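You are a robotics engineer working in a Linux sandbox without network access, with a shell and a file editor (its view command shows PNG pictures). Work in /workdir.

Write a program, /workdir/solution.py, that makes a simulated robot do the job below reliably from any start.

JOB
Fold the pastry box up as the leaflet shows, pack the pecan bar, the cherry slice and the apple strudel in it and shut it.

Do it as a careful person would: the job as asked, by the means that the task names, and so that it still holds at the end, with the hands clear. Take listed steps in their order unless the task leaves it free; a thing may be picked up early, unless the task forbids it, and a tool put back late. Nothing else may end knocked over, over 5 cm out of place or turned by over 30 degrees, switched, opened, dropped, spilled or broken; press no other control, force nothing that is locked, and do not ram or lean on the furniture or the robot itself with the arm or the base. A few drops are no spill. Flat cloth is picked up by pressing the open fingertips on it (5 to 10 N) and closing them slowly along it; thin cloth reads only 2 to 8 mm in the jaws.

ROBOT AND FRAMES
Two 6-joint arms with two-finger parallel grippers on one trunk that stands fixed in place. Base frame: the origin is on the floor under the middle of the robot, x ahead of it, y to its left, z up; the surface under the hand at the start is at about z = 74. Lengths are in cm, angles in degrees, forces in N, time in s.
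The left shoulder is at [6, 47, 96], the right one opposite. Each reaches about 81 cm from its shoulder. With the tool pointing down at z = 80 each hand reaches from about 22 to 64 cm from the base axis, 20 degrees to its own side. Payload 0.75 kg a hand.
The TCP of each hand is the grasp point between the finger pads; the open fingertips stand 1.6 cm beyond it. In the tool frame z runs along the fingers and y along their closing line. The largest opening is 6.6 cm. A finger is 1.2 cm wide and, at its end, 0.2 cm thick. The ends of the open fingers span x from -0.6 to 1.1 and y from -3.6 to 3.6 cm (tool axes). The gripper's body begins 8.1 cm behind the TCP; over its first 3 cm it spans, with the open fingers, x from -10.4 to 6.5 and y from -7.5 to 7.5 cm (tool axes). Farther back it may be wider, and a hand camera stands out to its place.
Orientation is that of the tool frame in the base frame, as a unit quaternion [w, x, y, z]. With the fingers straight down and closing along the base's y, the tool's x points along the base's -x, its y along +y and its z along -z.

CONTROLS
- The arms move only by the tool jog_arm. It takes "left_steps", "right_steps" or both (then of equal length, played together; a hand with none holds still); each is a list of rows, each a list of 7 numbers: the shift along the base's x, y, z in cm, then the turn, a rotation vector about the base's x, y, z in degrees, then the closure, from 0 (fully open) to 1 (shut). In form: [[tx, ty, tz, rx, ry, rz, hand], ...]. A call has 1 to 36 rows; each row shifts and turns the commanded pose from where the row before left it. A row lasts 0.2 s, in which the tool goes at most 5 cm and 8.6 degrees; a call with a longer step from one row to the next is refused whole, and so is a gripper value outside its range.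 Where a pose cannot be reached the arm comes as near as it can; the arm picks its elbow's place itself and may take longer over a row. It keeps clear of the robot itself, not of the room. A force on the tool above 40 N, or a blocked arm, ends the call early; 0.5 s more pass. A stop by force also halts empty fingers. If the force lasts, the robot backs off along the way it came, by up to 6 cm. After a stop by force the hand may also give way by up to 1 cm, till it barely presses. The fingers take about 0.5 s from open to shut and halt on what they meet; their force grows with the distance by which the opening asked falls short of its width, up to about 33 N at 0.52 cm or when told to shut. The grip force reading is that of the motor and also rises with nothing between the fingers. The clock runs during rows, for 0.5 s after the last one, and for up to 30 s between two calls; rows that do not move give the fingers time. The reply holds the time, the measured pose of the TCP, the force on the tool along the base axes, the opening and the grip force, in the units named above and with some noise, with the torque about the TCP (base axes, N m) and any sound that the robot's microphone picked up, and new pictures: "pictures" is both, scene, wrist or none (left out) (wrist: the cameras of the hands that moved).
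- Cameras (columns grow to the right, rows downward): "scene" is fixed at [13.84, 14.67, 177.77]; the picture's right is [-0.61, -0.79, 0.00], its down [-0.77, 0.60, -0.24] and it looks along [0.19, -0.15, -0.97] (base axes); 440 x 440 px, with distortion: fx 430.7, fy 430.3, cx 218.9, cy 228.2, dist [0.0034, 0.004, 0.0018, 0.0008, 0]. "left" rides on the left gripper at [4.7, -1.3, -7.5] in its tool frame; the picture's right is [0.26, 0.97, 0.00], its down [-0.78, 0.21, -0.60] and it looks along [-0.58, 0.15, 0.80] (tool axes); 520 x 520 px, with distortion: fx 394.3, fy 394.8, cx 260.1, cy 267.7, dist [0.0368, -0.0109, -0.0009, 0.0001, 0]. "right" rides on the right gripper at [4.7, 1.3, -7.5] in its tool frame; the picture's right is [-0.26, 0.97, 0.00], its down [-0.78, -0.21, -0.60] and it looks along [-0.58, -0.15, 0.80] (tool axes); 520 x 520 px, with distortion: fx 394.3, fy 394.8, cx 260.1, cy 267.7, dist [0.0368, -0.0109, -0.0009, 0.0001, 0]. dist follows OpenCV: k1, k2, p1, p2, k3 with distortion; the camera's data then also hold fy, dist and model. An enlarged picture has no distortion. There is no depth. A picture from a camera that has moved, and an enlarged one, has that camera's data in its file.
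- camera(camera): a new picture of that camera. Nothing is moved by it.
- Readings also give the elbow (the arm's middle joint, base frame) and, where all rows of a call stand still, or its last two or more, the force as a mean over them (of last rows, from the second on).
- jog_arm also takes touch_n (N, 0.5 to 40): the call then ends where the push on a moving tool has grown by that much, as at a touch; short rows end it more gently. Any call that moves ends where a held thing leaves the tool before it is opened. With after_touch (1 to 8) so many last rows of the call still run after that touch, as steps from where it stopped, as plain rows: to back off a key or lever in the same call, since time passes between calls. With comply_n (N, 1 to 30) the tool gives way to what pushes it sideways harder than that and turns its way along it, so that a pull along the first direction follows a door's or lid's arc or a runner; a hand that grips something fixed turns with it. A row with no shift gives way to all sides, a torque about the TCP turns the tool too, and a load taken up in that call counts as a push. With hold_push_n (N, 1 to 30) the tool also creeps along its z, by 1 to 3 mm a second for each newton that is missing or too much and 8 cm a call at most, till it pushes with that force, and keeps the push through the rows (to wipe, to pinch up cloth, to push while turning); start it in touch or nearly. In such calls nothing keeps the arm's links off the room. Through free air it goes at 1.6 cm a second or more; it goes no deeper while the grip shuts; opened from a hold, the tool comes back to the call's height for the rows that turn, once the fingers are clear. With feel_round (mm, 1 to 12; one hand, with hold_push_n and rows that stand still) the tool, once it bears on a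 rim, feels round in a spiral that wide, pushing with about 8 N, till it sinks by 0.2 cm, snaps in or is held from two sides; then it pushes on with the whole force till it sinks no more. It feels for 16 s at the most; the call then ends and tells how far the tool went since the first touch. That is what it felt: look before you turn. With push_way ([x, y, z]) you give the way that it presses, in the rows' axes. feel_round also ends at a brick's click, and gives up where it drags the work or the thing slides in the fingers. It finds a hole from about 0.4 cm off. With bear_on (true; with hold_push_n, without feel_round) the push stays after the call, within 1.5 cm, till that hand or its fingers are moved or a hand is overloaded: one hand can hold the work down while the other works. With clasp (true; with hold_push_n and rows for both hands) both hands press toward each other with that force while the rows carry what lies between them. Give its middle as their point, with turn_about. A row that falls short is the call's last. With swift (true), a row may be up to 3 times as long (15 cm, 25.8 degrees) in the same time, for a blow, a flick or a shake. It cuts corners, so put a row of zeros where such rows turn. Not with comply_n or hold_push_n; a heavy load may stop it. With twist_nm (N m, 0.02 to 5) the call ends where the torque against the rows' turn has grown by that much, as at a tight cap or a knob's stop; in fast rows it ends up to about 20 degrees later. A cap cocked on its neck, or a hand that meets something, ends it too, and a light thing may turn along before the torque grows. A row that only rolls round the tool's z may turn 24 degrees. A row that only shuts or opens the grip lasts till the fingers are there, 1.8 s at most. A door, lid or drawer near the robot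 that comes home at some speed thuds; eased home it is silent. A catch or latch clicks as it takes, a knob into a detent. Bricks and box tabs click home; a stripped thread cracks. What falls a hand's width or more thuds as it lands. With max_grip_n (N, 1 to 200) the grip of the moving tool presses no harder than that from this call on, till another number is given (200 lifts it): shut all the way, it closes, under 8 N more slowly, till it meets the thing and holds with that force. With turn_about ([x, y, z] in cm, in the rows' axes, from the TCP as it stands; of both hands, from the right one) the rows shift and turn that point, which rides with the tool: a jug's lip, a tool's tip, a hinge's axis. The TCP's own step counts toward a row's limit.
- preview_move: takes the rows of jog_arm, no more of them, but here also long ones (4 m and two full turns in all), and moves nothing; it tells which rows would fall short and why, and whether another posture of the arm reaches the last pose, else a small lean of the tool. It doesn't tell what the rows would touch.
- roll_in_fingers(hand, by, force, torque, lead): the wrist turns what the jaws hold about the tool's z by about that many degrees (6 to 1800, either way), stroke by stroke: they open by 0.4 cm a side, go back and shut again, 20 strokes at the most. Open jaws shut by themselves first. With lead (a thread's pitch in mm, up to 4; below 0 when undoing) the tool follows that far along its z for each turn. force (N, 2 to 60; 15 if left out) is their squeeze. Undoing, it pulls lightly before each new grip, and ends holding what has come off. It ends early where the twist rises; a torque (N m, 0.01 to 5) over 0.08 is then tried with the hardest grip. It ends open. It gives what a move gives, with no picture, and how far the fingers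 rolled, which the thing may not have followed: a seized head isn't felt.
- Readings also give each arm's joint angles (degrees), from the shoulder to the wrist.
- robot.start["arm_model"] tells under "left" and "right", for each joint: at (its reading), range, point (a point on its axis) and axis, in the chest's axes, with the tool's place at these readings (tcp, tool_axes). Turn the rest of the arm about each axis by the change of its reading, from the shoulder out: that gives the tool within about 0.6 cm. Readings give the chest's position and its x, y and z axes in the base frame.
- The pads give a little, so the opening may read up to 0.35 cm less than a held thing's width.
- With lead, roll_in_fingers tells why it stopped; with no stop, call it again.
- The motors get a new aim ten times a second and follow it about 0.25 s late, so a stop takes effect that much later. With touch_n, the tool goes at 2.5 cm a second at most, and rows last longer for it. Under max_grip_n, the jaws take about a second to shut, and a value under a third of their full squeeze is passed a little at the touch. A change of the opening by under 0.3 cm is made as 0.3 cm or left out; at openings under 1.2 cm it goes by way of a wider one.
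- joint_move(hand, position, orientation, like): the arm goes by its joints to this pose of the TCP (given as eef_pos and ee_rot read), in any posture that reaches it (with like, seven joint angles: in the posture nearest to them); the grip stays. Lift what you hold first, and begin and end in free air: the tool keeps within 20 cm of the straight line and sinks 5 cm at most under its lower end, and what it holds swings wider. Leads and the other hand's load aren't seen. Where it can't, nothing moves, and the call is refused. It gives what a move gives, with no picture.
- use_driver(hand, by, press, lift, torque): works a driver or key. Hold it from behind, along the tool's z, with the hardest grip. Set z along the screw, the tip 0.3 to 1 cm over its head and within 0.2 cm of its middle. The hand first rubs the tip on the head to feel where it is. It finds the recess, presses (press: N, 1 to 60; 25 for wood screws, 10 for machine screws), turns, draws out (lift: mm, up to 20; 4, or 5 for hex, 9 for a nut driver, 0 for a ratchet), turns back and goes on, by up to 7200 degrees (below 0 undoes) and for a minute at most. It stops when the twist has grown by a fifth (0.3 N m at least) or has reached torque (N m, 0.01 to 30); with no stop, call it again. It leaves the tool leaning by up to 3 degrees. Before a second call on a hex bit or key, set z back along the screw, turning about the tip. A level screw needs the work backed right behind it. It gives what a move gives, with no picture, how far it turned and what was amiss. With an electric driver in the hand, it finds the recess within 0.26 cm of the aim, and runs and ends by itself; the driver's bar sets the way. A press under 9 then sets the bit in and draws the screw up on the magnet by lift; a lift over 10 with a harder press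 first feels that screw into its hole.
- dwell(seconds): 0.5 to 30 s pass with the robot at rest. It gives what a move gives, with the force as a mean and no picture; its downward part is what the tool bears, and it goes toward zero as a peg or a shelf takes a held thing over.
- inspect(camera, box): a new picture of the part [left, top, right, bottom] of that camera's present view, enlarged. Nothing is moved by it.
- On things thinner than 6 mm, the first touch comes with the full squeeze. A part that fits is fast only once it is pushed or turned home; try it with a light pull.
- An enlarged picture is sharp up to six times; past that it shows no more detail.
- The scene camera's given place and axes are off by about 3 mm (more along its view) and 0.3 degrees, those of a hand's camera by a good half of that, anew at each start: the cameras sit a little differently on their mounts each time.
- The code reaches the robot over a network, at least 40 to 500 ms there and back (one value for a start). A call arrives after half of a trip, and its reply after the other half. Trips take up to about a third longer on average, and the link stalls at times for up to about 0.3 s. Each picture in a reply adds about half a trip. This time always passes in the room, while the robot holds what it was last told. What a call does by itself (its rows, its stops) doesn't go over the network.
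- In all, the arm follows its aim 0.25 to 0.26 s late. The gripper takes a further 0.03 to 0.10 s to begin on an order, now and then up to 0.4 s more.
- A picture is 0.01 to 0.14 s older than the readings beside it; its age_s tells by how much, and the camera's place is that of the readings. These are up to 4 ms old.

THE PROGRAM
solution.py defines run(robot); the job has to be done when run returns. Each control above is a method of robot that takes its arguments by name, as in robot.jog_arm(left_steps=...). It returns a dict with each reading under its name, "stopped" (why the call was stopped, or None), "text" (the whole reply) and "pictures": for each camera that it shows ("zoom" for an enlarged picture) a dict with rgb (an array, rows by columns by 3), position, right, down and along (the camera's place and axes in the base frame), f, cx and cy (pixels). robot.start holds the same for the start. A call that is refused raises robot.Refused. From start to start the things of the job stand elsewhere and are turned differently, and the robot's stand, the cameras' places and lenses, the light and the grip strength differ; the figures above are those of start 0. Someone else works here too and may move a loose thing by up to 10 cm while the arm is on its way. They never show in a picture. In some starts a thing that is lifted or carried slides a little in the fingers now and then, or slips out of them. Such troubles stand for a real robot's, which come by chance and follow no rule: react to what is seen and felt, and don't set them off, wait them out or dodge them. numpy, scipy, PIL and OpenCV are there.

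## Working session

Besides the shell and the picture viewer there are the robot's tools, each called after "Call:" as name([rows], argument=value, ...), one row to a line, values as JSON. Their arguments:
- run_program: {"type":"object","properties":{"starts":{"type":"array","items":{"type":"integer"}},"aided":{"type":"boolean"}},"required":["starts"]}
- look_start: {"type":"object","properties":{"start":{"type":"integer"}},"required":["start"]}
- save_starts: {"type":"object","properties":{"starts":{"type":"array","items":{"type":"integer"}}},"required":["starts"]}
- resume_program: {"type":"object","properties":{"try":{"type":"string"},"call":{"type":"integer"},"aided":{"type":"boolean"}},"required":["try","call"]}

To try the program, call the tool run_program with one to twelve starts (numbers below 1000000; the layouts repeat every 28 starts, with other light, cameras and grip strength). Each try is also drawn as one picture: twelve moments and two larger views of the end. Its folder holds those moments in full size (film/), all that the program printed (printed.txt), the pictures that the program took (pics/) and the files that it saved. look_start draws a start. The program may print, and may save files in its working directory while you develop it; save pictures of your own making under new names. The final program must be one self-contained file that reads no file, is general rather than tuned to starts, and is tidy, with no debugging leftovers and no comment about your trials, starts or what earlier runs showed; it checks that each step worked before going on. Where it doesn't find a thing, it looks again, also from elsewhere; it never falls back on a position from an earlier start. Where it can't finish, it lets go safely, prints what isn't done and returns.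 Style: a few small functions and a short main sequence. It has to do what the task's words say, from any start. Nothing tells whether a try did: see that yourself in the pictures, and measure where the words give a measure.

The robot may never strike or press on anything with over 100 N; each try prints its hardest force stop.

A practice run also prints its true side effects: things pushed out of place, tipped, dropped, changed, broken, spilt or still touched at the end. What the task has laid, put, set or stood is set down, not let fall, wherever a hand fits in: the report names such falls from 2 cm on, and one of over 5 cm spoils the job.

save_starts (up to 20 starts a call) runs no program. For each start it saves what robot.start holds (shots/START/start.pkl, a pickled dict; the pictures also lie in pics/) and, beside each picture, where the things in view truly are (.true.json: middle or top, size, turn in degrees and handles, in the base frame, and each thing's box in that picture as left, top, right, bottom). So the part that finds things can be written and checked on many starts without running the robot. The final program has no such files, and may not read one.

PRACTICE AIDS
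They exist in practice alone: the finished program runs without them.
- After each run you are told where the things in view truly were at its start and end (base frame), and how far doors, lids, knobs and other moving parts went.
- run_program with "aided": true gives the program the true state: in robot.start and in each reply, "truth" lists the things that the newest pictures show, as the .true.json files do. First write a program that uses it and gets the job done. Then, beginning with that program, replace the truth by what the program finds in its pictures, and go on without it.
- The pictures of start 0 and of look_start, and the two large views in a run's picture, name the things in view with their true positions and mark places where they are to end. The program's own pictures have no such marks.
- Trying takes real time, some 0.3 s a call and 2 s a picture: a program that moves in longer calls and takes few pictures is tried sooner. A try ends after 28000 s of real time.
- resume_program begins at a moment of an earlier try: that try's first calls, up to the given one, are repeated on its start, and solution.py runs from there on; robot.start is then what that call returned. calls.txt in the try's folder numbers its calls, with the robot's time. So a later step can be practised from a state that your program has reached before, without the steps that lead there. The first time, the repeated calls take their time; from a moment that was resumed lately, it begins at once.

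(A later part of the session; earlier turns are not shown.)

View /workdir/pics/ends120b.png

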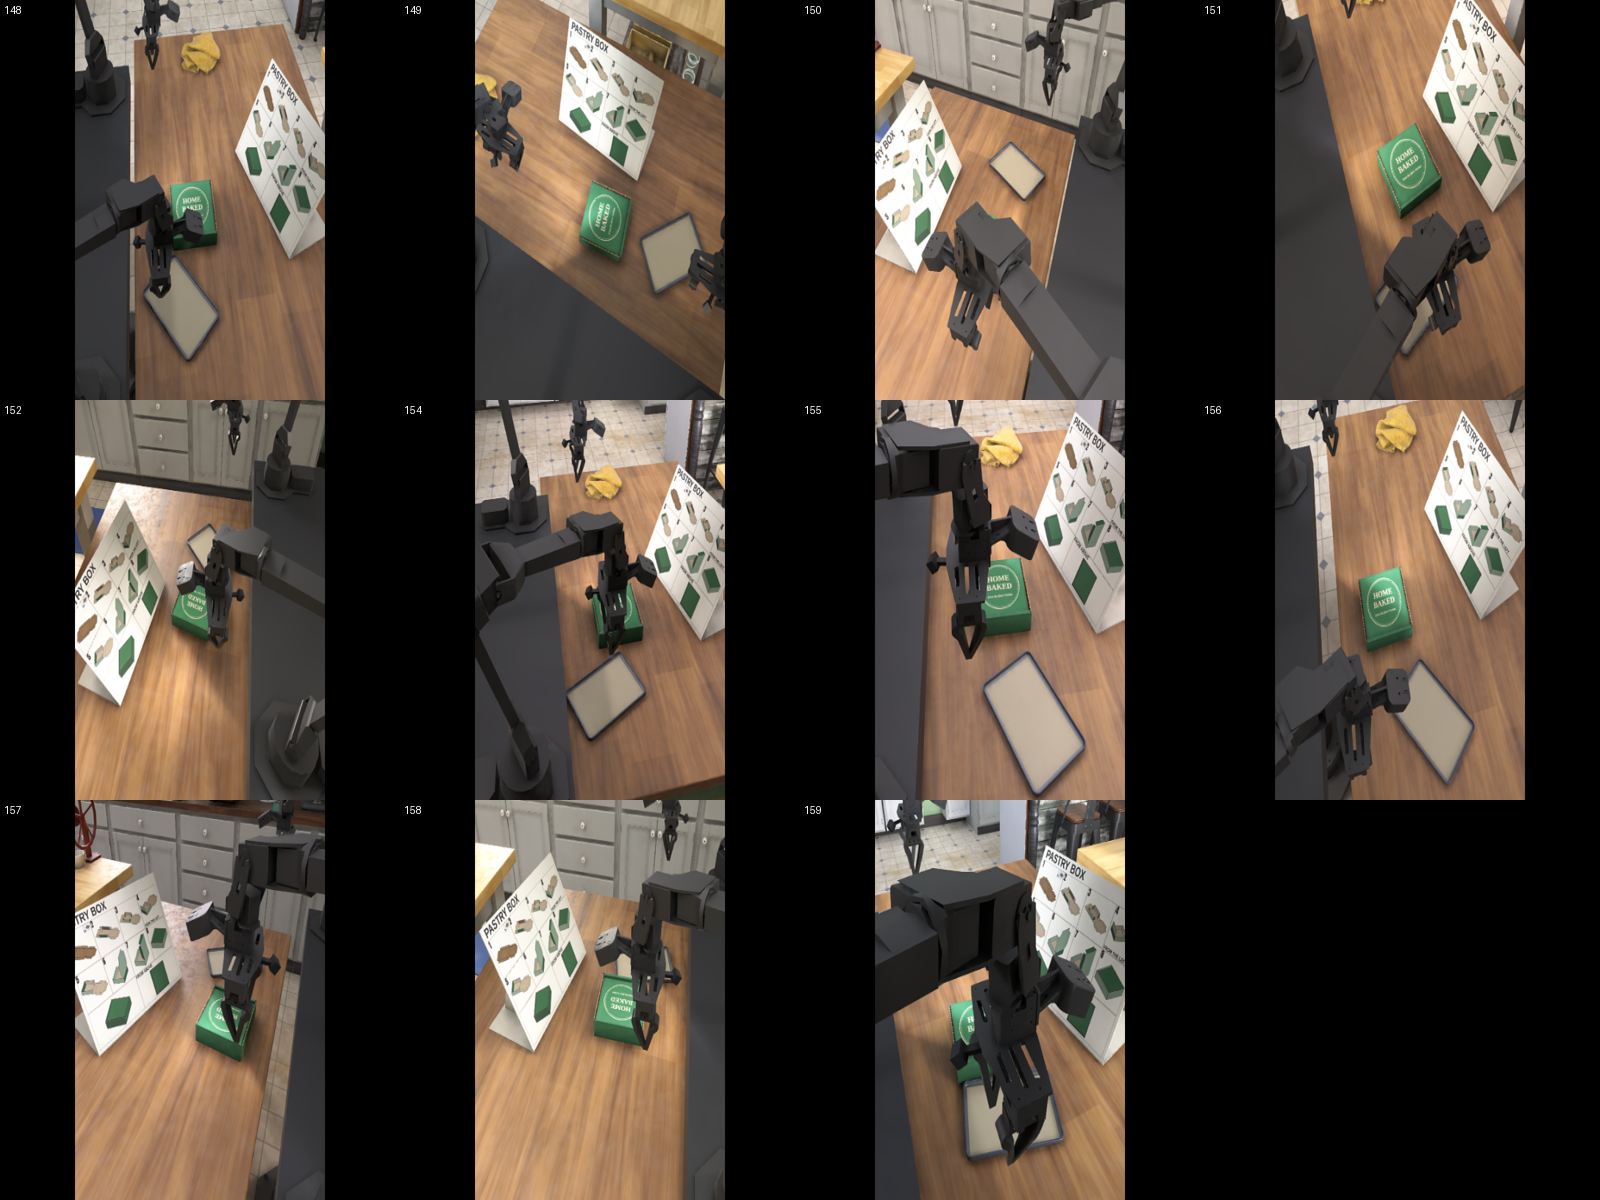

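```bash
cd /workdir/dev; cat src/78_main.py; cat src/40_fold.py
```

```text
# ---------------------------------------------------------------- the job
def get_bearings(cell):
    """Finds the blank and the tray; seeing the blank from several sides shows each arm's errors."""
    find_blank(cell)
    inspect(cell, cell.left, 0, 10, 30, -30)
    park(cell.left)
    inspect(cell, cell.right, 0, -5, 34)
    inspect(cell, cell.right, 0, -8, 24, 30)
    cell.tray = find_pastry(cell, 'cherry slice')
    park(cell.right)


def between_the_hands(cell):
    return clear_of_tray(cell, 21.5, [(39, y, -11) for y in np.arange(14.5, 22, 0.5)])


def within_lid_reach(cell):
    return clear_of_tray(cell, 11.5, [(41.2, y, 8 - 2 * y) for y in np.arange(4, 11, 0.5)])


def fold_sides(cell):
    """The blank is first slid to where the left hand reaches its left edge."""
    for _ in range(4):
        edge, pinch = cell.at(-12.9, 0, 0)[0], Pinch(cell, cell.left, 'left', 0, 4.5)
        shift = np.array([np.clip(edge, 28, 31) - edge, max(0, 15.5 - cell.box.p[1]), 0])
        if edge > 26 and pinch.room(pinch.side) > 8 or np.linalg.norm(shift) < 1 or pinch.angle > 70:
            break
        slide(cell, shift)
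        inspect(cell, cell.left, 0, 0, 32)
    crease(cell, 'left', 0, 4.5, 134, 70)
    place_box(cell, between_the_hands(cell))
    crease(cell, 'right', 3, 4.5, 134, 70)


def fold_all_ears(cell):
    """The inner wall is raised a little first, while the hand that does it has room there."""
    crease(cell, 'inner', 0, 5.0, 100, 12)
    place_box(cell, between_the_hands(cell))
    inspect(cell, cell.left, 0, 9)
    fold_ears(cell, cell.left, cell.right, 'back')
    lift_off(cell.right)
    park(cell.right)
    fold_ears(cell, cell.right, cell.left, 'front')


def fold_front(cell):
    if cell.box.angles['front'] < 20:
        lift_front(cell)
        cell.mark('lifted')  #dev
        park(cell.right)
        lift_off(cell.left)
    place_box(cell, clear_of_tray(cell, 12.5, [(38.6, y, 0) for y in np.arange(10, 15, 0.5)]))
    cell.mark('placed')  #dev
    if cell.box.angles['top'] < 78:
        lock_front(cell)
    park(cell.right)


def crease_lid(cell):
    """The flap and the left wing are to stand upright; the right wing is left springy, to hold the lid shut."""
    inspect(cell, cell.left, 0, 0)
    place_box(cell, within_lid_reach(cell), 10)
    crease(cell, 'flap', 0, 3.7, 170, 89)
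    crease(cell, 'left wing', 23, 3.7, 152, 84)
    crease(cell, 'right wing', 23, 3.7, 116, 59)
    park(cell.left)


def pack_pastries(cell):
    inspect(cell, cell.right, 0, 0)
    for name in LANES:
        pack(cell, name)


def shut_box(cell):
    if not is_shut(cell):
        if cell.left.leeway(*way_to_wing(cell.left), *[lid_pose(cell.left, 91, *station) for station in WINGS_IN]) < 5:
            park(cell.right)
            place_box(cell, within_lid_reach(cell), 10)
            park(cell.left)
        shut_lid(cell)
        cell.doubt(0.5, 2)
        for name in ('back', 'lid', 'flap', 'left wing', 'right wing'):
            cell.expect(name, 90, 5)
        if not is_shut(cell):
            raise Trouble('the lid does not stay shut')
    park(cell.right)


def any_of(*creases):
    return [{name: angle} for name in creases for angle in (5, 50, 90)]


# Each step, what it is for, and how the creases may stand after a trouble in it.
STEPS = ((get_bearings, 'finding the blank and the pastries', []),
         (fold_sides, 'folding the sides up', any_of('left', 'right')),
         (fold_all_ears, 'folding the ears in', any_of(*[name for name in CREASES if 'ear' in name])),
         (fold_front, 'locking the front wall', [{'front': 88, 'top': 30, 'inner': 110}, {'front': 50, 'top': 15, 'inner': 50}]),
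         (crease_lid, "folding the lid's flap and wings", any_of('flap', 'left wing', 'right wing')),
         (pack_pastries, 'packing the pastries', []),
         (shut_box, 'shutting the lid', AJAR))


def let_go(cell):
    """Draws both hands back from the work, the one that holds it down last, and takes them aside."""
    for arm in sorted((cell.left, cell.right), key=lambda arm: -arm.load[2]):
        with contextlib.suppress(Trouble):
            arm.push(np.zeros(3))
            arm.set_opening(min(OPEN, arm.read('opening') + 1.5))
            p, R = arm.goal()
            arm.move(*drawn_in(arm, p - 5 * R[:, 2], R), step=1)
        with contextlib.suppress(Trouble):
            park(arm)


def take_stock(cell, maybe):
    """Looks anew at where the box is and how its creases stand."""
    cell.doubt(1, 4, **{name.replace(' ', '_'): 8 for angles in maybe for name in angles})
    for arm in (cell.left, cell.right):
        inspect(cell, arm, 0, 4, 36, maybe=maybe)
        park(arm)


def attempt(cell, step, maybe):
    """Does a step, going at it again after a trouble. Gives the last trouble if it cannot be done."""
    trouble = None
    for _ in range(3):
        try:
            if trouble and cell.tray:
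                take_stock(cell, maybe)
            return step(cell)
        except Trouble as error:
            trouble = error
            log('==== TROUBLE', cell.calls, error, traceback.format_exc()[-500:].replace('\n', '|'))  #dev
            let_go(cell)
    return trouble


def run(robot):
    cell = Cell(robot)
    for i, (step, _, maybe) in enumerate(STEPS):
        trouble = attempt(cell, step, maybe)
        if trouble:
            print(f'Stopped, since {trouble}. Not done:', '; '.join(what for _, what, _ in STEPS[i:]) + '.')
            return
    print('The box is folded, packed and shut.')


# ---------------------------------------------------------------- looking and travelling
SAFE = TABLE + 14
AHEAD, LEFT = np.eye(3)[:2]


def homeward(arm, point):
    return unit((SHOULDER[arm.hand] - point) * [1, 1, 0])


def drawn_in(arm, p, R):
    """The pose, drawn toward the shoulder if it lies just beyond the stretched arm."""
    poses = [(p + pull * homeward(arm, p), R) for pull in np.arange(0, 4, 0.2)]
    return next((pose for pose in poses if arm.leeway(pose) > -0.5), (p, R))


def travel(arm, p, R, height=SAFE):
    """Up, across and down to the pose."""
    p0, R0 = arm.goal()
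    if p0[2] < height - 1:
        arm.move(*drawn_in(arm, np.array([*p0[:2], height]), R0))
    arm.swing(*drawn_in(arm, np.array([*p[:2], max(p[2], height)]), R))
    if p[2] < height:
        arm.move(p, R)


def leaning(arm, point, closing, toward, tilt):
    """Tool axes: leaning by tilt toward a direction, the hand's camera on the side of its shoulder."""
    R = frame(-UP * cosd(tilt) - toward * sind(tilt), closing)
    return R if np.cross(R[:, 1], -UP) @ homeward(arm, point) > 0 else R @ Rz(180)


def easiest(arm, choices, poses, ease=16, least=1):
    """The first choice whose poses are reached with ease, or else the one that comes nearest to that."""
    rooms = [min(ease, arm.leeway(*poses(choice))) for choice in choices]
    if max(rooms) < least:
        raise Trouble(f'the {arm.hand} hand cannot reach')
    return choices[int(np.argmax(rooms))]


def posture(arm, points, closing, toward=None, least=0):
    """The most upright tool axes with which the fingertips reach all the points with ease."""
    toward = homeward(arm, points[0]) if toward is None else toward
    choices = [leaning(arm, points[0], closing, toward, tilt) for tilt in range(least, 50, 2)]
    return easiest(arm, choices, lambda R: [put(fingertip(), p + z * UP, R) for p in points for z in (0, 9)])


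def overlook(point, heading, distance, lean=15):
    """A pose from which the hand's camera, turned toward heading, has the point in its clear middle."""
    R = Rz(heading) @ Ry(lean) @ frame(-UP, LEFT)
    p, R = put(np.array([4.7, 0, -7.5]) + distance * unit([-0.45, 0, 0.89]), point, R)
    return p + UP * max(0, TABLE + 11 - p[2]), R


def survey(arm, point, distance=30, veer=0):
    """Takes the open hand to where its camera has a good view of the point."""
    heading = atand(*-homeward(arm, point)[1::-1]) + veer
    views = [overlook(point, heading, distance, lean) for lean in range(15, -36, -3)]
    travel(arm, *easiest(arm, views, lambda pose: [pose], 15))
    if arm.read('opening') < OPEN - 0.4:
        arm.set_opening(OPEN)


def park(arm):
    place = np.array([30, 34 if arm.hand == 'left' else -34, TABLE + 28])
    travel(arm, place, leaning(arm, place, LEFT, AHEAD, 0))


def find_blank(cell):
    arm = cell.left
    for place, heading in (((40, 20), -10), ((38, 22), -60), ((45, 10), 20)):
        travel(arm, *overlook([*place, TABLE], heading, 42))
        if cell.look(arm, reach=22, turn=60):
            return
    raise Trouble('the blank was not found')


def locate(cell, arm, maybe=()):
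    """Updates the box from where the hand is. If it is not where it was, seeks it; then tells False."""
    cell.doubt(0.1, 0.2)
    if cell.look(arm, maybe):
        return True
    for veer in (0, -35, 35):
        survey(arm, cell.at(0, 3, 0), 38, veer)
        if cell.look(arm, maybe, reach=13, turn=32):
            return False
    raise Trouble('the box was lost from sight')


def inspect(cell, arm, x, y, distance=28, veer=0, maybe=()):
    """Looks at this part of the box."""
    for _ in range(3):
        survey(arm, cell.at(x, y, 2), distance, veer)
        if locate(cell, arm, maybe):
            return
    raise Trouble('the box cannot be made out')


def see_pastry(cell, name, point, distance, least):
    point = np.array([*point[:2], TABLE + 1.6])
    survey(cell.right, point, distance)
    view = cell.right.view()
    if cell.wood is None:
        cell.wood = np.median(tints(view)[view.clear > 0], 0)
    return spot(view, cell.wood, name, point, distance / 2, least)


def find_pastry(cell, name, near=None):
    """Its middle and turn, seen from right above: first near the given place, then all over the table."""
    wide = [(place, 44) for place in ((43, -24), (36, -12), (53, -16), (35, -36), (53, -35), cell.box.p)]
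    for least in (0.62, 0.52):
        for point, distance in wide if near is None else [(near, 28)] + wide:
            found = see_pastry(cell, name, point, distance, least)
            if found and (distance > 28 or np.linalg.norm(found[0][:2] - point[:2]) > 4):
                found = see_pastry(cell, name, found[0], 28, least)
            if found:
                return found
    raise Trouble(f'the {name} was not found')


# ---------------------------------------------------------------- moving and holding the box
def press_on(arm, point, R, force):
    """Sets the shut fingertips on the point, or on what they meet just above it, and pushes down."""
    travel(arm, *put(fingertip(), point + 8 * UP, R), height=TABLE + 11)
    arm.set_opening(0.2, max_grip_n=SQUEEZE)
    arm.move(*put(fingertip(), point + UP, R), step=1.5)
    arm.settle(0.25)
    arm.move(*put(fingertip(), point, R), step=0.4)
    early = arm.pose()[0][2] - arm.goal()[0][2]
    if early > 0.2:
        arm.move(*put(fingertip(), point + (early - 0.05) * UP, R))
    arm.push(-force * UP)


def lift_off(arm, height=9):
    arm.push(np.zeros(3))
    p, R = arm.goal()
    arm.move(*drawn_in(arm, p + height * UP, R), step=1.5)


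def clear_of_tray(cell, front, places):
    """The first of the places (x, y, yaw) at which the box, reaching this far to its front, is off the tray."""
    middle, turn = cell.tray
    tray = middle + np.array([(a, b, 0) for a in range(-12, 13) for b in range(-8, 9)]) @ Rz(turn).T
    for x, y, yaw in places:
        X, Y, _ = ((tray - [x, y, 0]) @ Rz(yaw)).T
        if not ((np.abs(X) < 13) & (Y > -front)).any():
            break
    return Box([x, y, TABLE], Rz(yaw), cell.box.angles)


def slide(cell, shift):
    """Drags the flat blank with a fingertip."""
    arm, start = cell.left, cell.at(0, 8, THICK) + 2 * unit(shift)
    R = posture(arm, [start, start + shift], LEFT)
    press_on(arm, start, R, 10)
    arm.move(arm.goal()[0] + shift, R, step=0.8, load=-10 * UP + 3 * unit(shift))
    lift_off(arm)
    cell.box.p += shift
    cell.doubt(1.5, 6)


def carry(cell, goal):
    """Takes the box by its left side and slides it to the goal."""
    arm, box, held = cell.left, cell.box, [-11.2, 3, THICK / 2]
    start, end = box.point(held, 'left'), goal.bent({'left': 88}).point(held, 'left')
    turn = goal.R @ box.R.T
    choices = [leaning(arm, start, box.R[:, 0], box.R[:, 1], tilt) for tilt in range(0, 44, 2)]
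    R = easiest(arm, choices, lambda R: [put(fingertip(), point + z * UP, S) for z in (0, 9)
                                         for point, S in ((start, R), (end, turn @ R))])
    travel(arm, *put(fingertip(), start + 8 * UP, R))
    opening = 4 if box.angles['top'] < 78 else 3
    arm.follow([(*put(fingertip(), start + 3 * UP, R), opening), put(fingertip(), start, R)], step=1)
    arm.set_opening(0, 3, max_grip_n=15)
    arm.move(*put(fingertip(), start + 0.4 * UP, R))
    arm.move(*put(fingertip(), end + 0.3 * UP, turn @ R), step=1, turn=2.5, rest=1)
    p, S = arm.goal()
    arm.set_opening(opening)
    lift_off(arm)
    box.R = S @ R.T @ box.R
    box.p += (p + S @ fingertip() - box.bent({'left': 88}).point(held, 'left')) * [1, 1, 0]
    cell.doubt(1, 3, left=2)


def place_box(cell, goal, look_at=0):
    for _ in range(4):
        if np.linalg.norm(cell.box.p - goal.p) < 1.2 and abs(cell.box.yaw() - goal.yaw()) < 4:
            return
        carry(cell, goal)
        inspect(cell, cell.left, 0, look_at, 30)
    raise Trouble('the box does not come to where it is needed')


def pin(cell, holder):
    """Holds the base down, from the hand's own end of the box. Gives the place, in the box's frame."""
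    s = 1 if holder.hand == 'left' else -1
    point = cell.at(0, 6 * s, THICK)
    toward = unit(s * cell.box.R[:, 1] + homeward(holder, point))
    press_on(holder, point, posture(holder, [point], cell.box.R[:, 0], toward, 28), 22)
    return cell.in_box_frame(point)


def hold(cell, holder, arm, y):
    """One hand holds the base down; the other then looks at its work."""
    for _ in range(3):
        place = pin(cell, holder)
        inspect(cell, arm, 0, y)
        if np.linalg.norm(holder.tip() - place) < 2.5:
            return
        lift_off(holder)
    raise Trouble('the box cannot be held down')
```

```bash
cd /workdir/runs/120_start153; wc -l calls.txt; head -3 calls.txt | cut -c1-400; grep -n -i 'stop\|force' calls.txt | cut -c1-220 | head -20; ls pics | wc -l; ls pics | head -5; sed -n '300,420p' calls.txt | cut -c1-150
```

```text
650 calls.txt
1 0.8 s joint_move
2 2.6 s jog_arm
3 2.7 s camera
182
000_left.json
000_left.png
000_right.json
000_right.png
000_scene.json
300 467.0 s joint_move
301 470.7 s jog_arm
302 470.8 s camera
303 475.4 s jog_arm
304 475.5 s camera
305 478.2 s jog_arm
306 479.1 s jog_arm
307 480.1 s jog_arm
308 482.1 s jog_arm
309 483.4 s jog_arm
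310 484.6 s jog_arm
311 485.9 s jog_arm
312 487.1 s jog_arm
313 488.3 s jog_arm
314 489.5 s jog_arm
315 490.8 s jog_arm
316 492.0 s jog_arm
317 493.8 s jog_arm
318 495.6 s jog_arm
319 497.5 s jog_arm
320 499.3 s jog_arm
321 501.1 s jog_arm
322 503.0 s jog_arm
323 504.3 s jog_arm
324 507.3 s jog_arm
325 509.9 s jog_arm
326 511.0 s jog_arm
327 512.2 s jog_arm
328 513.3 s jog_arm
329 517.0 s jog_arm
330 517.1 s camera
331 521.7 s jog_arm
332 521.9 s camera
333 524.6 s jog_arm
334 525.4 s jog_arm
335 526.4 s jog_arm
336 527.2 s jog_arm
337 528.4 s jog_arm
338 530.4 s jog_arm
339 531.5 s jog_arm
340 532.5 s jog_arm
341 533.5 s jog_arm
342 534.6 s jog_arm
343 535.6 s jog_arm
344 536.8 s jog_arm
345 538.7 s jog_arm
346 540.3 s jog_arm
347 541.7 s jog_arm
348 543.2 s jog_arm
349 545.3 s jog_arm
350 546.5 s jog_arm
351 548.0 s jog_arm
352 549.0 s jog_arm
353 550.3 s jog_arm
354 551.3 s jog_arm
355 554.7 s jog_arm
356 554.8 s camera
357 559.3 s jog_arm
358 559.4 s camera
359 562.1 s jog_arm
360 563.0 s jog_arm
361 563.8 s jog_arm
362 565.0 s jog_arm
363 567.1 s jog_arm
364 568.1 s jog_arm
365 569.1 s jog_arm
366 570.4 s jog_arm
367 571.4 s jog_arm
368 572.4 s jog_arm
369 573.4 s jog_arm
370 574.7 s jog_arm
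371 576.6 s jog_arm
372 578.1 s jog_arm
373 579.5 s jog_arm
374 580.9 s jog_arm
375 582.5 s jog_arm
376 584.0 s jog_arm
377 585.6 s jog_arm
378 587.1 s jog_arm
379 588.9 s jog_arm
380 591.1 s jog_arm
381 592.2 s jog_arm
382 593.4 s jog_arm
383 594.4 s jog_arm
384 597.9 s jog_arm
385 598.0 s camera
386 602.0 s jog_arm
387 602.9 s jog_arm
388 603.9 s jog_arm
389 606.9 s jog_arm
390 608.1 s jog_arm
391 611.6 s jog_arm
392 613.9 s jog_arm
393 614.7 s jog_arm
394 616.7 s jog_arm
395 617.6 s joint_move
396 621.2 s jog_arm
397 622.6 s jog_arm
398 622.7 s camera
399 624.3 s jog_arm
400 624.5 s camera
401 628.2 s jog_arm
402 628.4 s camera
403 632.8 s jog_arm
404 632.9 s camera
405 636.5 s jog_arm
406 637.3 s jog_arm
407 638.3 s jog_arm
408 641.3 s jog_arm
409 642.4 s jog_arm
410 645.8 s jog_arm
411 648.5 s jog_arm
412 649.3 s jog_arm
413 651.3 s jog_arm
414 652.2 s joint_move
415 655.8 s jog_arm
416 657.2 s jog_arm
417 657.3 s camera
418 658.9 s jog_arm
419 659.0 s camera
420 662.8 s jog_arm
```

```bash
cd /workdir/dev; cat src/30_arm.py; cat src/90_dev.py; cat b.sh; cat m3.py; cat mall.py
```

```text
# ---------------------------------------------------------------- the arms
OPEN = 6.6
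FRICTION = np.array([0.08, 0.68, 0.38, 0.15, 0.2, 0.15])
GIVE = np.array([0.7, 0.19, 0.19, 0.9, 0.13, 2.0])


class Arm:
    """Moves one hand in true poses: makes up for its joints' offsets, sag and friction."""

    def __init__(self, cell, hand):
        self.cell, self.hand = cell, hand
        self.errors = np.zeros(12)
        self.grip = 0.0
        self.forget_aim()

    def read(self, name):
        return np.array(self.cell.reply[f'{self.hand}_{name}'], float)

    def read_pose(self):
        return self.read('eef_pos'), Rotation.from_quat(np.roll(self.read('ee_rot'), -1)).as_matrix()

    def read_joints(self):
        return ik(self.hand, *self.read_pose())

    def forget_aim(self):
        """After a stop the robot holds the hand where it is, by an aim that can only be guessed."""
        self.q, self.load, self.way, self.trim = self.read_joints(), np.zeros(3), np.zeros(6), np.zeros(6)
        self.sent, self.guessed = self.aim(self.q), True

    def true(self, q):
        p, R = fk(self.hand, q + self.errors[:6])
        return p + self.errors[6:9], R

    def pose(self):
        return self.true(self.read_joints())

    def tip(self):
        """Where the point between the fingertips is, in the box's frame."""
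        p, R = self.pose()
        return self.cell.in_box_frame(p + R @ fingertip())

    def goal(self):
        return self.true(self.q)

    def joints(self, p, R):
        return ik(self.hand, p - self.errors[6:9], R) - self.errors[:6]

    def leeway(self, *poses):
        return min(leeway(self.joints(*pose[:2])) for pose in poses)

    def aim(self, q):
        """The pose to ask for so that the joints come to rest at q, pushing with the load."""
        self.way = np.clip(self.way + (q - self.q) / 0.2, -1, 1)
        self.q = q
        elbow, _, tcp, _ = chain(self.hand, q)
        sag = np.zeros(6)
        sag[1:3] = -0.023 * np.hypot(*(tcp - SHOULDER[self.hand])[:2]), -0.012 * np.hypot(*(tcp - elbow)[:2])
        push = GIVE * (self.load @ jacobian(self.hand, q)[3:]) * 1.8 / np.pi if self.load.any() else 0
        return fk(self.hand, np.clip(q + sag + push + FRICTION * self.way + self.trim, *LIMITS.T))

    def rows(self, q):
        p, R = self.aim(q)
        shift, spin = p - self.sent[0], rvec(R @ self.sent[1].T)
        n = int(max(np.linalg.norm(shift) / 4.9, np.linalg.norm(spin) / 8.5)) + 1
        self.sent = p, R
        return [[float(x) for x in (*shift / n, *spin / n, self.grip)]] * n

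    def follow(self, poses, step=3.0, turn=6.0, rest=0, **options):
        """Straight through the poses; a pose may have a new opening as its third entry."""
        path, (p, R), grip = [], self.goal(), self.grip
        for pose in poses:
            shift, spin = pose[0] - p, rvec(pose[1] @ R.T)
            new_grip = float(np.clip(1 - pose[2] / OPEN, 0, 1)) if len(pose) > 2 else grip
            n = int(max(np.linalg.norm(shift) / step, np.linalg.norm(spin) / turn)) + 1
            path += [(self.joints(p + t * shift, rv(t * spin) @ R), grip + t * (new_grip - grip))
                     for t in np.arange(1, n + 1) / n]
            p, R, grip = pose[0], pose[1], new_grip
        return self.play(path + path[-1:] * rest, **options)

    def play(self, path, load=None, **options):
        """Runs (joints, grip) pairs while the load goes to a new one. Tells whether the arm got through."""
        if min(leeway(q) for q, _ in path) < -1:
            raise Trouble(f'the {self.hand} hand cannot reach')
        loads = np.linspace(self.load, self.load if load is None else load, len(path) + 1)[1:]
        rows = []
        for (q, self.grip), self.load in zip(path, loads):
            rows += self.rows(q)
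        for start in range(0, len(rows), 36):
            reply = self.cell.call('jog_arm', **{self.hand + '_steps': rows[start:start + 36]}, pictures='none', **options)
            self.cell.trace(self)  #dev
            if reply['stopped'] or 'out of reach' in reply['text']:
                self.forget_aim()
                if reply['stopped']:
                    self.other().recover()
                return False
        return True

    def shortfall(self, poses, load):
        """By how much the robot's body or its other arm would keep the hand from these poses and from pushing there."""
        probe = copy.copy(self)
        rows = [row for pose in poses for row in probe.rows(self.joints(*pose))]
        probe.load = load
        reply = self.cell.call('preview_move', **{self.hand + '_steps': rows + probe.rows(probe.q)})
        log('   room', reply['text'][:150])  #dev
        gaps = [float(gap) for gap in re.findall(r'short by ([0-9.]+) cm', reply['text'])]
        return sum(gaps) + ('fall short' in reply['text'])

    def other(self):
        return self.cell.left if self.hand == 'right' else self.cell.right

    def recover(self):
        """A stop takes the aim from both arms: takes up this one's push again."""
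        load = self.load
        self.forget_aim()
        if load.any():
            self.push(load)

    def move(self, p, R, **options):
        return self.follow([(p, R)], **options)

    def swing(self, p, R):
        """A long way through free air, the wrist going round the way that its joints allow."""
        self.wake()
        start, end = self.q, self.joints(p, R)
        p0 = self.goal()[0]
        n = int(max(np.linalg.norm(p - p0) / 3.2, np.abs(end - start)[[0, 3, 4, 5]].sum() / 7)) + 1
        path = []
        for t in np.arange(1, n + 1) / n:
            q = start + t * (end - start)
            straight = self.joints(p0 + t * (p - p0), self.true(q)[1])
            path.append((straight if leeway(straight) > 0 else q, self.grip))
        return self.play(path)

    def settle(self, within=0.15, tries=3):
        """Takes out what the hand is still off its goal, in free air."""
        self.wake()
        for _ in range(tries):
            (p, R), (p0, R0) = self.pose(), self.goal()
            if np.linalg.norm(p - p0) < within and np.linalg.norm(rvec(R @ R0.T)) < 4 * within:
                break
            miss = self.q - self.read_joints()
            wrong = np.abs(miss) > 0.06
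            self.trim = np.clip(self.trim + np.where(miss * self.way > 0.5 * np.abs(miss), miss, 0.4 * miss) * wrong, -1.5, 1.5)
            self.way = np.where(wrong, np.sign(miss), self.way)
            self.play([(self.q, self.grip)])

    def set_opening(self, opening, rest=2, **options):
        self.grip = float(np.clip(1 - opening / OPEN, 0, 1))
        return self.play([(self.q, self.grip)] * (1 + rest), **options)

    def push(self, load):
        """Stays where it is and pushes with this force."""
        return self.play([(self.q, self.grip)] * (1 + int(np.linalg.norm(load - self.load) / 4)), load=load)

    def firmer(self, force):
        """The load that brings the downward push that is felt nearer to this force."""
        down = 0.65 * (force - self.read('contact_force')[2]) - self.load[2]
        return np.array([*self.load[:2], -np.clip(down, force - 9, force + 12)])

    def wake(self):
        """In free air, replaces an aim that is guessed, or that the robot has cut short, by a known one."""
        if not self.guessed and np.linalg.norm(self.pose()[0] - self.goal()[0]) < 1.2:
            return
        self.trim = np.zeros(6)
        p, R = self.aim(self.q)
        self.cell.call('joint_move', hand=self.hand, position=p.tolist(),
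                       orientation=np.roll(Rotation.from_matrix(R).as_quat(), 1).tolist())
        self.sent, self.guessed = (p, R), False

    def view(self, held=None):
        """A new picture from this hand's camera, placed where the camera truly is. held: corners of what it holds."""
        picture = self.cell.call('camera', camera=self.hand)['pictures'][self.hand]
        (p0, R0), (p, R) = self.read_pose(), self.pose()
        eye = p + R @ (R0.T @ (picture['position'] - p0) + self.errors[9:])
        axes = R @ R0.T @ np.column_stack([picture['right'], picture['down'], picture['along']])
        fingers = [finger_corners(side, self.read('opening')) @ R.T + p for side in (-1, 1)]
        return View(picture, eye, axes, fingers + ([] if held is None else [held]))


class Cell:
    """The robot, and one estimate (a Kalman filter) of both arms' errors and the box's state."""
    ERRORS = {'left': slice(0, 12), 'right': slice(12, 24)}
    BOX = 24

    def __init__(self, robot):
        self.robot, self.reply, self.clicks = robot, robot.start, 0
        self.wood = self.tray = None
        self.calls, self.truth, self.verbose, self.shots = 0, {}, 0, []  #dev
        self.take_truth()  #dev
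        self.left, self.right = Arm(self, 'left'), Arm(self, 'right')
        self.box = Box([40, 12, TABLE], np.eye(3))
        arm = [1, 0.6, 0.6, 2.8, 2.5, 2.8, 0.6, 0.4, 0.3, 0.15, 0.15, 0.15]
        self.cov = np.diag(np.array(arm * 2 + [9, 9, 25] + [0.1] * len(CREASES)) ** 2)

    def call(self, name, **arguments):
        try:
            reply = getattr(self.robot, name)(**arguments)
        except self.robot.Refused as refusal:
            raise Trouble(f'{name} was refused: {refusal}')
        self.reply = {**self.reply, **reply}
        self.clicks += 'click' in reply['text']
        self.calls += 1; self.take_truth(); self.snap()  #dev
        return reply

    def doubt(self, shift=0.0, turn=0.0, **creases):
        """Notes that the box may have been moved, and its creases bent, by about so much."""
        spread = [shift, shift, turn] + [creases.get(name.replace(' ', '_'), 0) for name in CREASES]
        self.cov[self.BOX:, self.BOX:] += np.diag(np.square(spread))

    def expect(self, name, angle, spread):
        """Notes where a crease should be now."""
        i = self.BOX + 3 + CREASES.index(name)
        self.cov[i] = self.cov[:, i] = 0
        self.box.angles[name], self.cov[i, i] = angle, spread ** 2

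    def spread(self, name):
        return np.sqrt(self.cov.diagonal()[self.BOX + 3 + CREASES.index(name)])

    def look(self, arm, maybe=(), reach=0, turn=0, held=None):
        """Fits the box to a picture from the hand's camera. Tells whether it was found there.

        maybe lists other angles that its creases may have. With reach and turn it is sought
        that far from where it was thought to be."""
        view = arm.view(held)
        p, R = arm.pose()
        cov, found = self.cov.copy(), []
        if reach:
            place = slice(self.BOX, self.BOX + 3)
            cov[place] = cov[:, place] = 0
            cov[place, place] = np.diag(np.square([2.5, 2.5, 6]))
        places = candidates(view, self.box, reach, turn) if reach else [self.box]
        for box in [place.bent(angles) for place in places for angles in ({}, *maybe)]:
            A = np.zeros((6 + len(CREASES), len(cov)))
            A[:6, self.ERRORS[arm.hand]] = -np.hstack(
                [jacobian(arm.hand, arm.read_joints()), np.eye(6)[:, 3:], np.vstack([0 * R, R])])
            A[3:5, self.BOX:self.BOX + 2] = np.eye(2)
            A[:6, self.BOX + 2] = [*UP, *np.cross(UP, p - box.p) * np.pi / 180]
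            A[6:, self.BOX + 3:] = np.eye(len(CREASES))
            prior = A @ cov @ A.T + np.diag(np.square([0.25] * 3 + [0.06] * 3 + [0.3] * len(CREASES)))
            score, *result = fit(view, box, p, prior)
            found.append((score - 300 * wrong_cover(view, box), *result, box, A, prior))
        _, step, posterior, quality, box, A, prior = max(found, key=lambda f: f[0])
        self.shot(view, box.stepped(step, p), quality)  #dev
        if quality < 0.38:
            log('   look FAILED', round(quality, 2), view.scores)  #dev
            return False
        self.box, self.cov = box, cov
        gain = self.cov @ A.T @ np.linalg.inv(prior)
        change = gain @ step
        self.cov = self.cov - gain @ (prior - posterior) @ gain.T
        for other in (self.left, self.right):
            other.errors += change[self.ERRORS[other.hand]]
        x, y, yaw, *angles = change[self.BOX:]
        self.box = self.box.stepped(np.array([0, 0, yaw, x, y, 0, *angles]), self.box.p)
        self.compare(f'look{len(self.shots) - 1} q={quality:.2f} {round(_)} {view.scores} step {step[:6].round(1)}')  #dev
        return True

    def at(self, *xyz):
        return self.box.point(xyz)

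    def in_box_frame(self, point):
        return (point - self.box.p) @ self.box.R


TN={'front':'front wall','top':'wall top','inner':'inner wall','back':'back wall','lid':'lid','flap':'lid flap','left':'left side','right':'right side','left wing':'left lid wing','right wing':'right lid wing'}
SHORT={n:''.join(w[0] for w in n.split()).upper() if ' ' in n else n for n in NAMES}
def take_truth(s):
    for t in s.reply.get('truth') or []: s.truth[t['name'].replace('pastry box ','')]=t
def true_angles(s): return {n:s.truth[TN.get(n,n)]['now'] for n in CREASES if TN.get(n,n) in s.truth}
LAST={}
def moved(t,every):
    now=np.array([*t['centre'][:2],t['yaw']/3])
    if not every and np.abs(now-LAST.get('@',0)).max()<0.45: return ''
    LAST['@']=now; return f" @{t['centre'][0]},{t['centre'][1]},{t['yaw']:.0f}"
def state(s,every=False):
    try: return state0(s,every)
    finally: LAST.update(true_angles(s))
def state0(s,every):
    t=s.truth.get('pastry box')
    return (' '.join(f'{SHORT[n]}={a:.1f}' for n,a in true_angles(s).items() if abs(a)>2.5 and (every or abs(a-LAST.get(n,0))>0.25))+moved(t,every)+(f" z{t['centre'][2]} tilt{t['tilt']}" if t['tilt'] or t['centre'][2]>74.25 else '')) if t else ''
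def trace(s,arm,force=False):
    r=s.reply; extra=[l[:160] for l in r['text'].split('\n') if not any(l.startswith(k) for k in ('stops so','time_s','left_','right_','chest','left joints','right joints','pictures','truth'))]
    if s.verbose or force or extra or r['stopped']:
        (p,R),(p0,R0)=arm.pose(),arm.goal(); B=s.box.R
        v=lambda a,n:','.join(f'{x:.{n}f}' for x in a)
        log(f"{s.calls}{arm.hand[0]}",v(B.T@(p+R@fingertip()-s.box.p),1),'e'+v(B.T@(p-p0),1),'F'+v(B.T@arm.read('contact_force'),0),*(['M'+v(B.T@arm.read('torque'),1),'r'+v(B.T@rvec(R@R0.T),1)] if s.verbose>1 else []),f"w{arm.read('opening'):.2f}/{arm.read('grip_force'):.0f}",NOTE.pop() if NOTE else '',state(s),(r['stopped'] or '')[:90],*extra)
NOTE=[]
def compare(s,tag):
    ta=true_angles(s); t=s.truth.get('pastry box'); yaw=atand(s.box.R[1,0],s.box.R[0,0])
    log(f'{s.calls:3d}  ',tag,('err '+str(np.array([*(s.box.p[:2]-t['centre'][:2]),yaw-t['yaw']]).round(1))) if t else f'box {s.box.p[:2]} {yaw:.1f}',' '.join(f"{SHORT[n]}={a:.0f}±{s.spread(n):.0f}"+(f'({ta[n]:.0f})' if n in ta else '') for n,a in s.box.angles.items() if n!='base' and (s.spread(n)>1.5 or abs(a-ta.get(n,0))>1.5)))
def overlay(v,box,col=(0,0,255)):
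    im=v.rgb.copy(); uv=v.linearised(box,box.p)[0]
    for (x,y) in uv: cv2.circle(im,(int(x*4+.5),int(y*4+.5)),4,col,-1,cv2.LINE_AA,2)
    return im
def shot(s,view,box,quality):
    n=len(s.shots); s.shots.append(s.calls)
    cv2.imwrite(f'fit_{s.calls:04d}.jpg',overlay(view,box)[...,::-1])
def snapshot(s):
    d={k:v for k,v in s.__dict__.items() if k not in('robot','reply','left','right','box')}
    d['box']=(s.box.p,s.box.R,s.box.angles)
    for h in('left','right'): d[h]={k:v for k,v in getattr(s,h).__dict__.items() if k!='cell'}
    return d
def mark(s,name):
    log(f'==== {name} call {s.calls} t={s.reply["time_s"]}',state(s,True)); pickle.dump(snapshot(s),open(f'ck_{name}.pkl','wb'))
SNAPS={}
REPLIES={}
def snap(s):
    SNAPS[s.calls]=pickle.dumps(snapshot(s))
    REPLIES[s.calls]={**{k:v for k,v in s.reply.items() if k not in ('pictures','text','arm_model')},'sent':{h:getattr(s,h).sent for h in ('left','right')}}
def restore(s,d):
    s.box=Box(*d.pop('box'))
    for h in('left','right'): getattr(s,h).__dict__.update(d.pop(h))
    s.__dict__.update(d); s.take_truth()
def zoom(s,P=None,half=14):
    p=s.reply['pictures'].get('scene') if 0 else getattr(s,'scene_cam',None)
    if p is None:
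        p=s.call('camera',camera='scene')['pictures']['scene']; p=s.scene_cam={k:v for k,v in p.items() if k!='rgb'}
    P=s.at(0,0,2) if P is None else P
    Q=(P-p['position'])@np.column_stack([p['right'],p['down'],p['along']]); u=p['f']*Q[:2]/Q[2]+[p['cx'],p['cy']]
    w=half*p['f']/Q[2]; u=np.clip(u,w,440-w)
    r=s.call('inspect',camera='scene',box=[int(x) for x in (u[0]-w,u[1]-w,u[0]+w,u[1]+w)])
    cv2.imwrite(f'fit_{s.calls:04d}.jpg',r['pictures']['zoom']['rgb'][...,::-1])
for f in (snap,take_truth,trace,compare,shot,mark,zoom): setattr(Cell,f.__name__,f)
class HOOK:
    cell=None
    def pastry(name,view,middle,yaw):
        t=HOOK.cell.truth.get(name); im=view.rgb.copy()
        cv2.polylines(im,[np.int32(view.pixels(middle+np.array([(1.95,5,0),(1.95,-5,0),(-1.95,-5,0),(-1.95,5,0)])@Rz(yaw).T))],True,(0,0,255))
        cv2.imwrite(f'fit_{HOOK.cell.calls:04d}.jpg',im[...,::-1])
        return t and f"err {(middle-t['centre'])[:2].round(1)} {(yaw-t['yaw']+90)%180-90:.0f} z{t['centre'][2]} tilt{t['tilt']}"
def run(robot):
    cell=HOOK.cell=Cell(robot)
    if 'RESUME' in globals():
        import base64; restore(cell,pickle.loads(base64.b64decode(RESUME)))
    try: main(cell)
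    except Exception: log(traceback.format_exc()[-900:])
    pickle.dump(SNAPS,open('snaps.pkl','wb')); pickle.dump(REPLIES,open('replies.pkl','wb'))
    log('==== end call',cell.calls,'t',cell.reply['time_s'],state(cell,True))
def Rx(a): return rv([a,0,0])
#!/bin/bash
# b.sh main.py [run checkpoint]: dev build
cd /workdir/dev; cat src/[1-7]*.py src/90_dev.py $1 > /workdir/solution.py
if [ -n "$2" ]; then python3 - "$2" "$3" >> /workdir/solution.py <<'P'
import sys,glob,base64,pickle
k=sys.argv[2]
f=sorted(glob.glob(f'/workdir/runs/{sys.argv[1]}*/'+('snaps.pkl' if k.isdigit() else f'ck_{k}.pkl')),key=len)[0]; b=open(f,'rb').read()
if k.isdigit(): b=pickle.loads(b)[int(k)]
print(f'RESUME={base64.b64encode(b)!r}'); print(f.split('/')[-2],'call',pickle.loads(b)['calls'],file=sys.stderr)
P
fi
python3 -m py_compile /workdir/solution.py
import os
def setup(cell):
    cell.verbose=0
    t=cell.truth['pastry box']
    A={n:0. for n in NAMES}; A.update({n:89.6 for n in CREASES if n not in('back','lid')}); A.update({'top':87,'inner':92,'left back ear':94,'right back ear':94,'left wing':86,'right wing':65,'flap':91}); A.update(true_angles(cell))
    cell.box=Box([*t['centre'][:2],TABLE],Rz(t['yaw']),A)
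    cell.cov[24:,24:]=np.diag(np.square([0.05,0.05,0.4]+[1]*len(CREASES)))
    cell.right.load=-18*UP; cell.right.grip=0.97
    for a in ((0,14,30,-30),(0,18,30,30),(0,20,36)): inspect(cell,cell.left,*a)
    cell.call('camera',camera='scene')
    cell.verbose=1
def G(cell): log('      guard',cell.right.tip().round(2),cell.right.read("contact_force").round(0),cell.truth['pastry box']['centre'])
def main(cell):
    setup(cell); arm=cell.left; guard=cell.right
    # the right arm's errors, as far as they matter here: its fingertip is on the wall
    p,R=guard_pose(cell,0); guard.errors[6:9]+=p-[0,0,.2]-guard.pose()[0]; guard.q=guard.joints(p,guard.pose()[1]); guard.sent=guard.aim(guard.q)
    G(cell)
    try:
        shut_lid(cell)
        cell.doubt(0.5, 2)
        for name in ('back', 'lid', 'flap', 'left wing', 'right wing'): cell.expect(name, 90, 5)
        log('shut',is_shut(cell))
    except Trouble as e: log('TROUBLE',e); let_go(cell)
def main(cell):
    cell.verbose=1
    for i,(step,_,creases) in enumerate(STEPS):
        if i<getattr(cell,'stage',0): continue
        trouble=attempt(cell,step,creases)
        if trouble: log('==== GAVE UP',trouble); break
        cell.stage=i+1; cell.mark(step.__name__)
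    cell.call('dwell',seconds=10); cell.call('camera',camera='scene')
```

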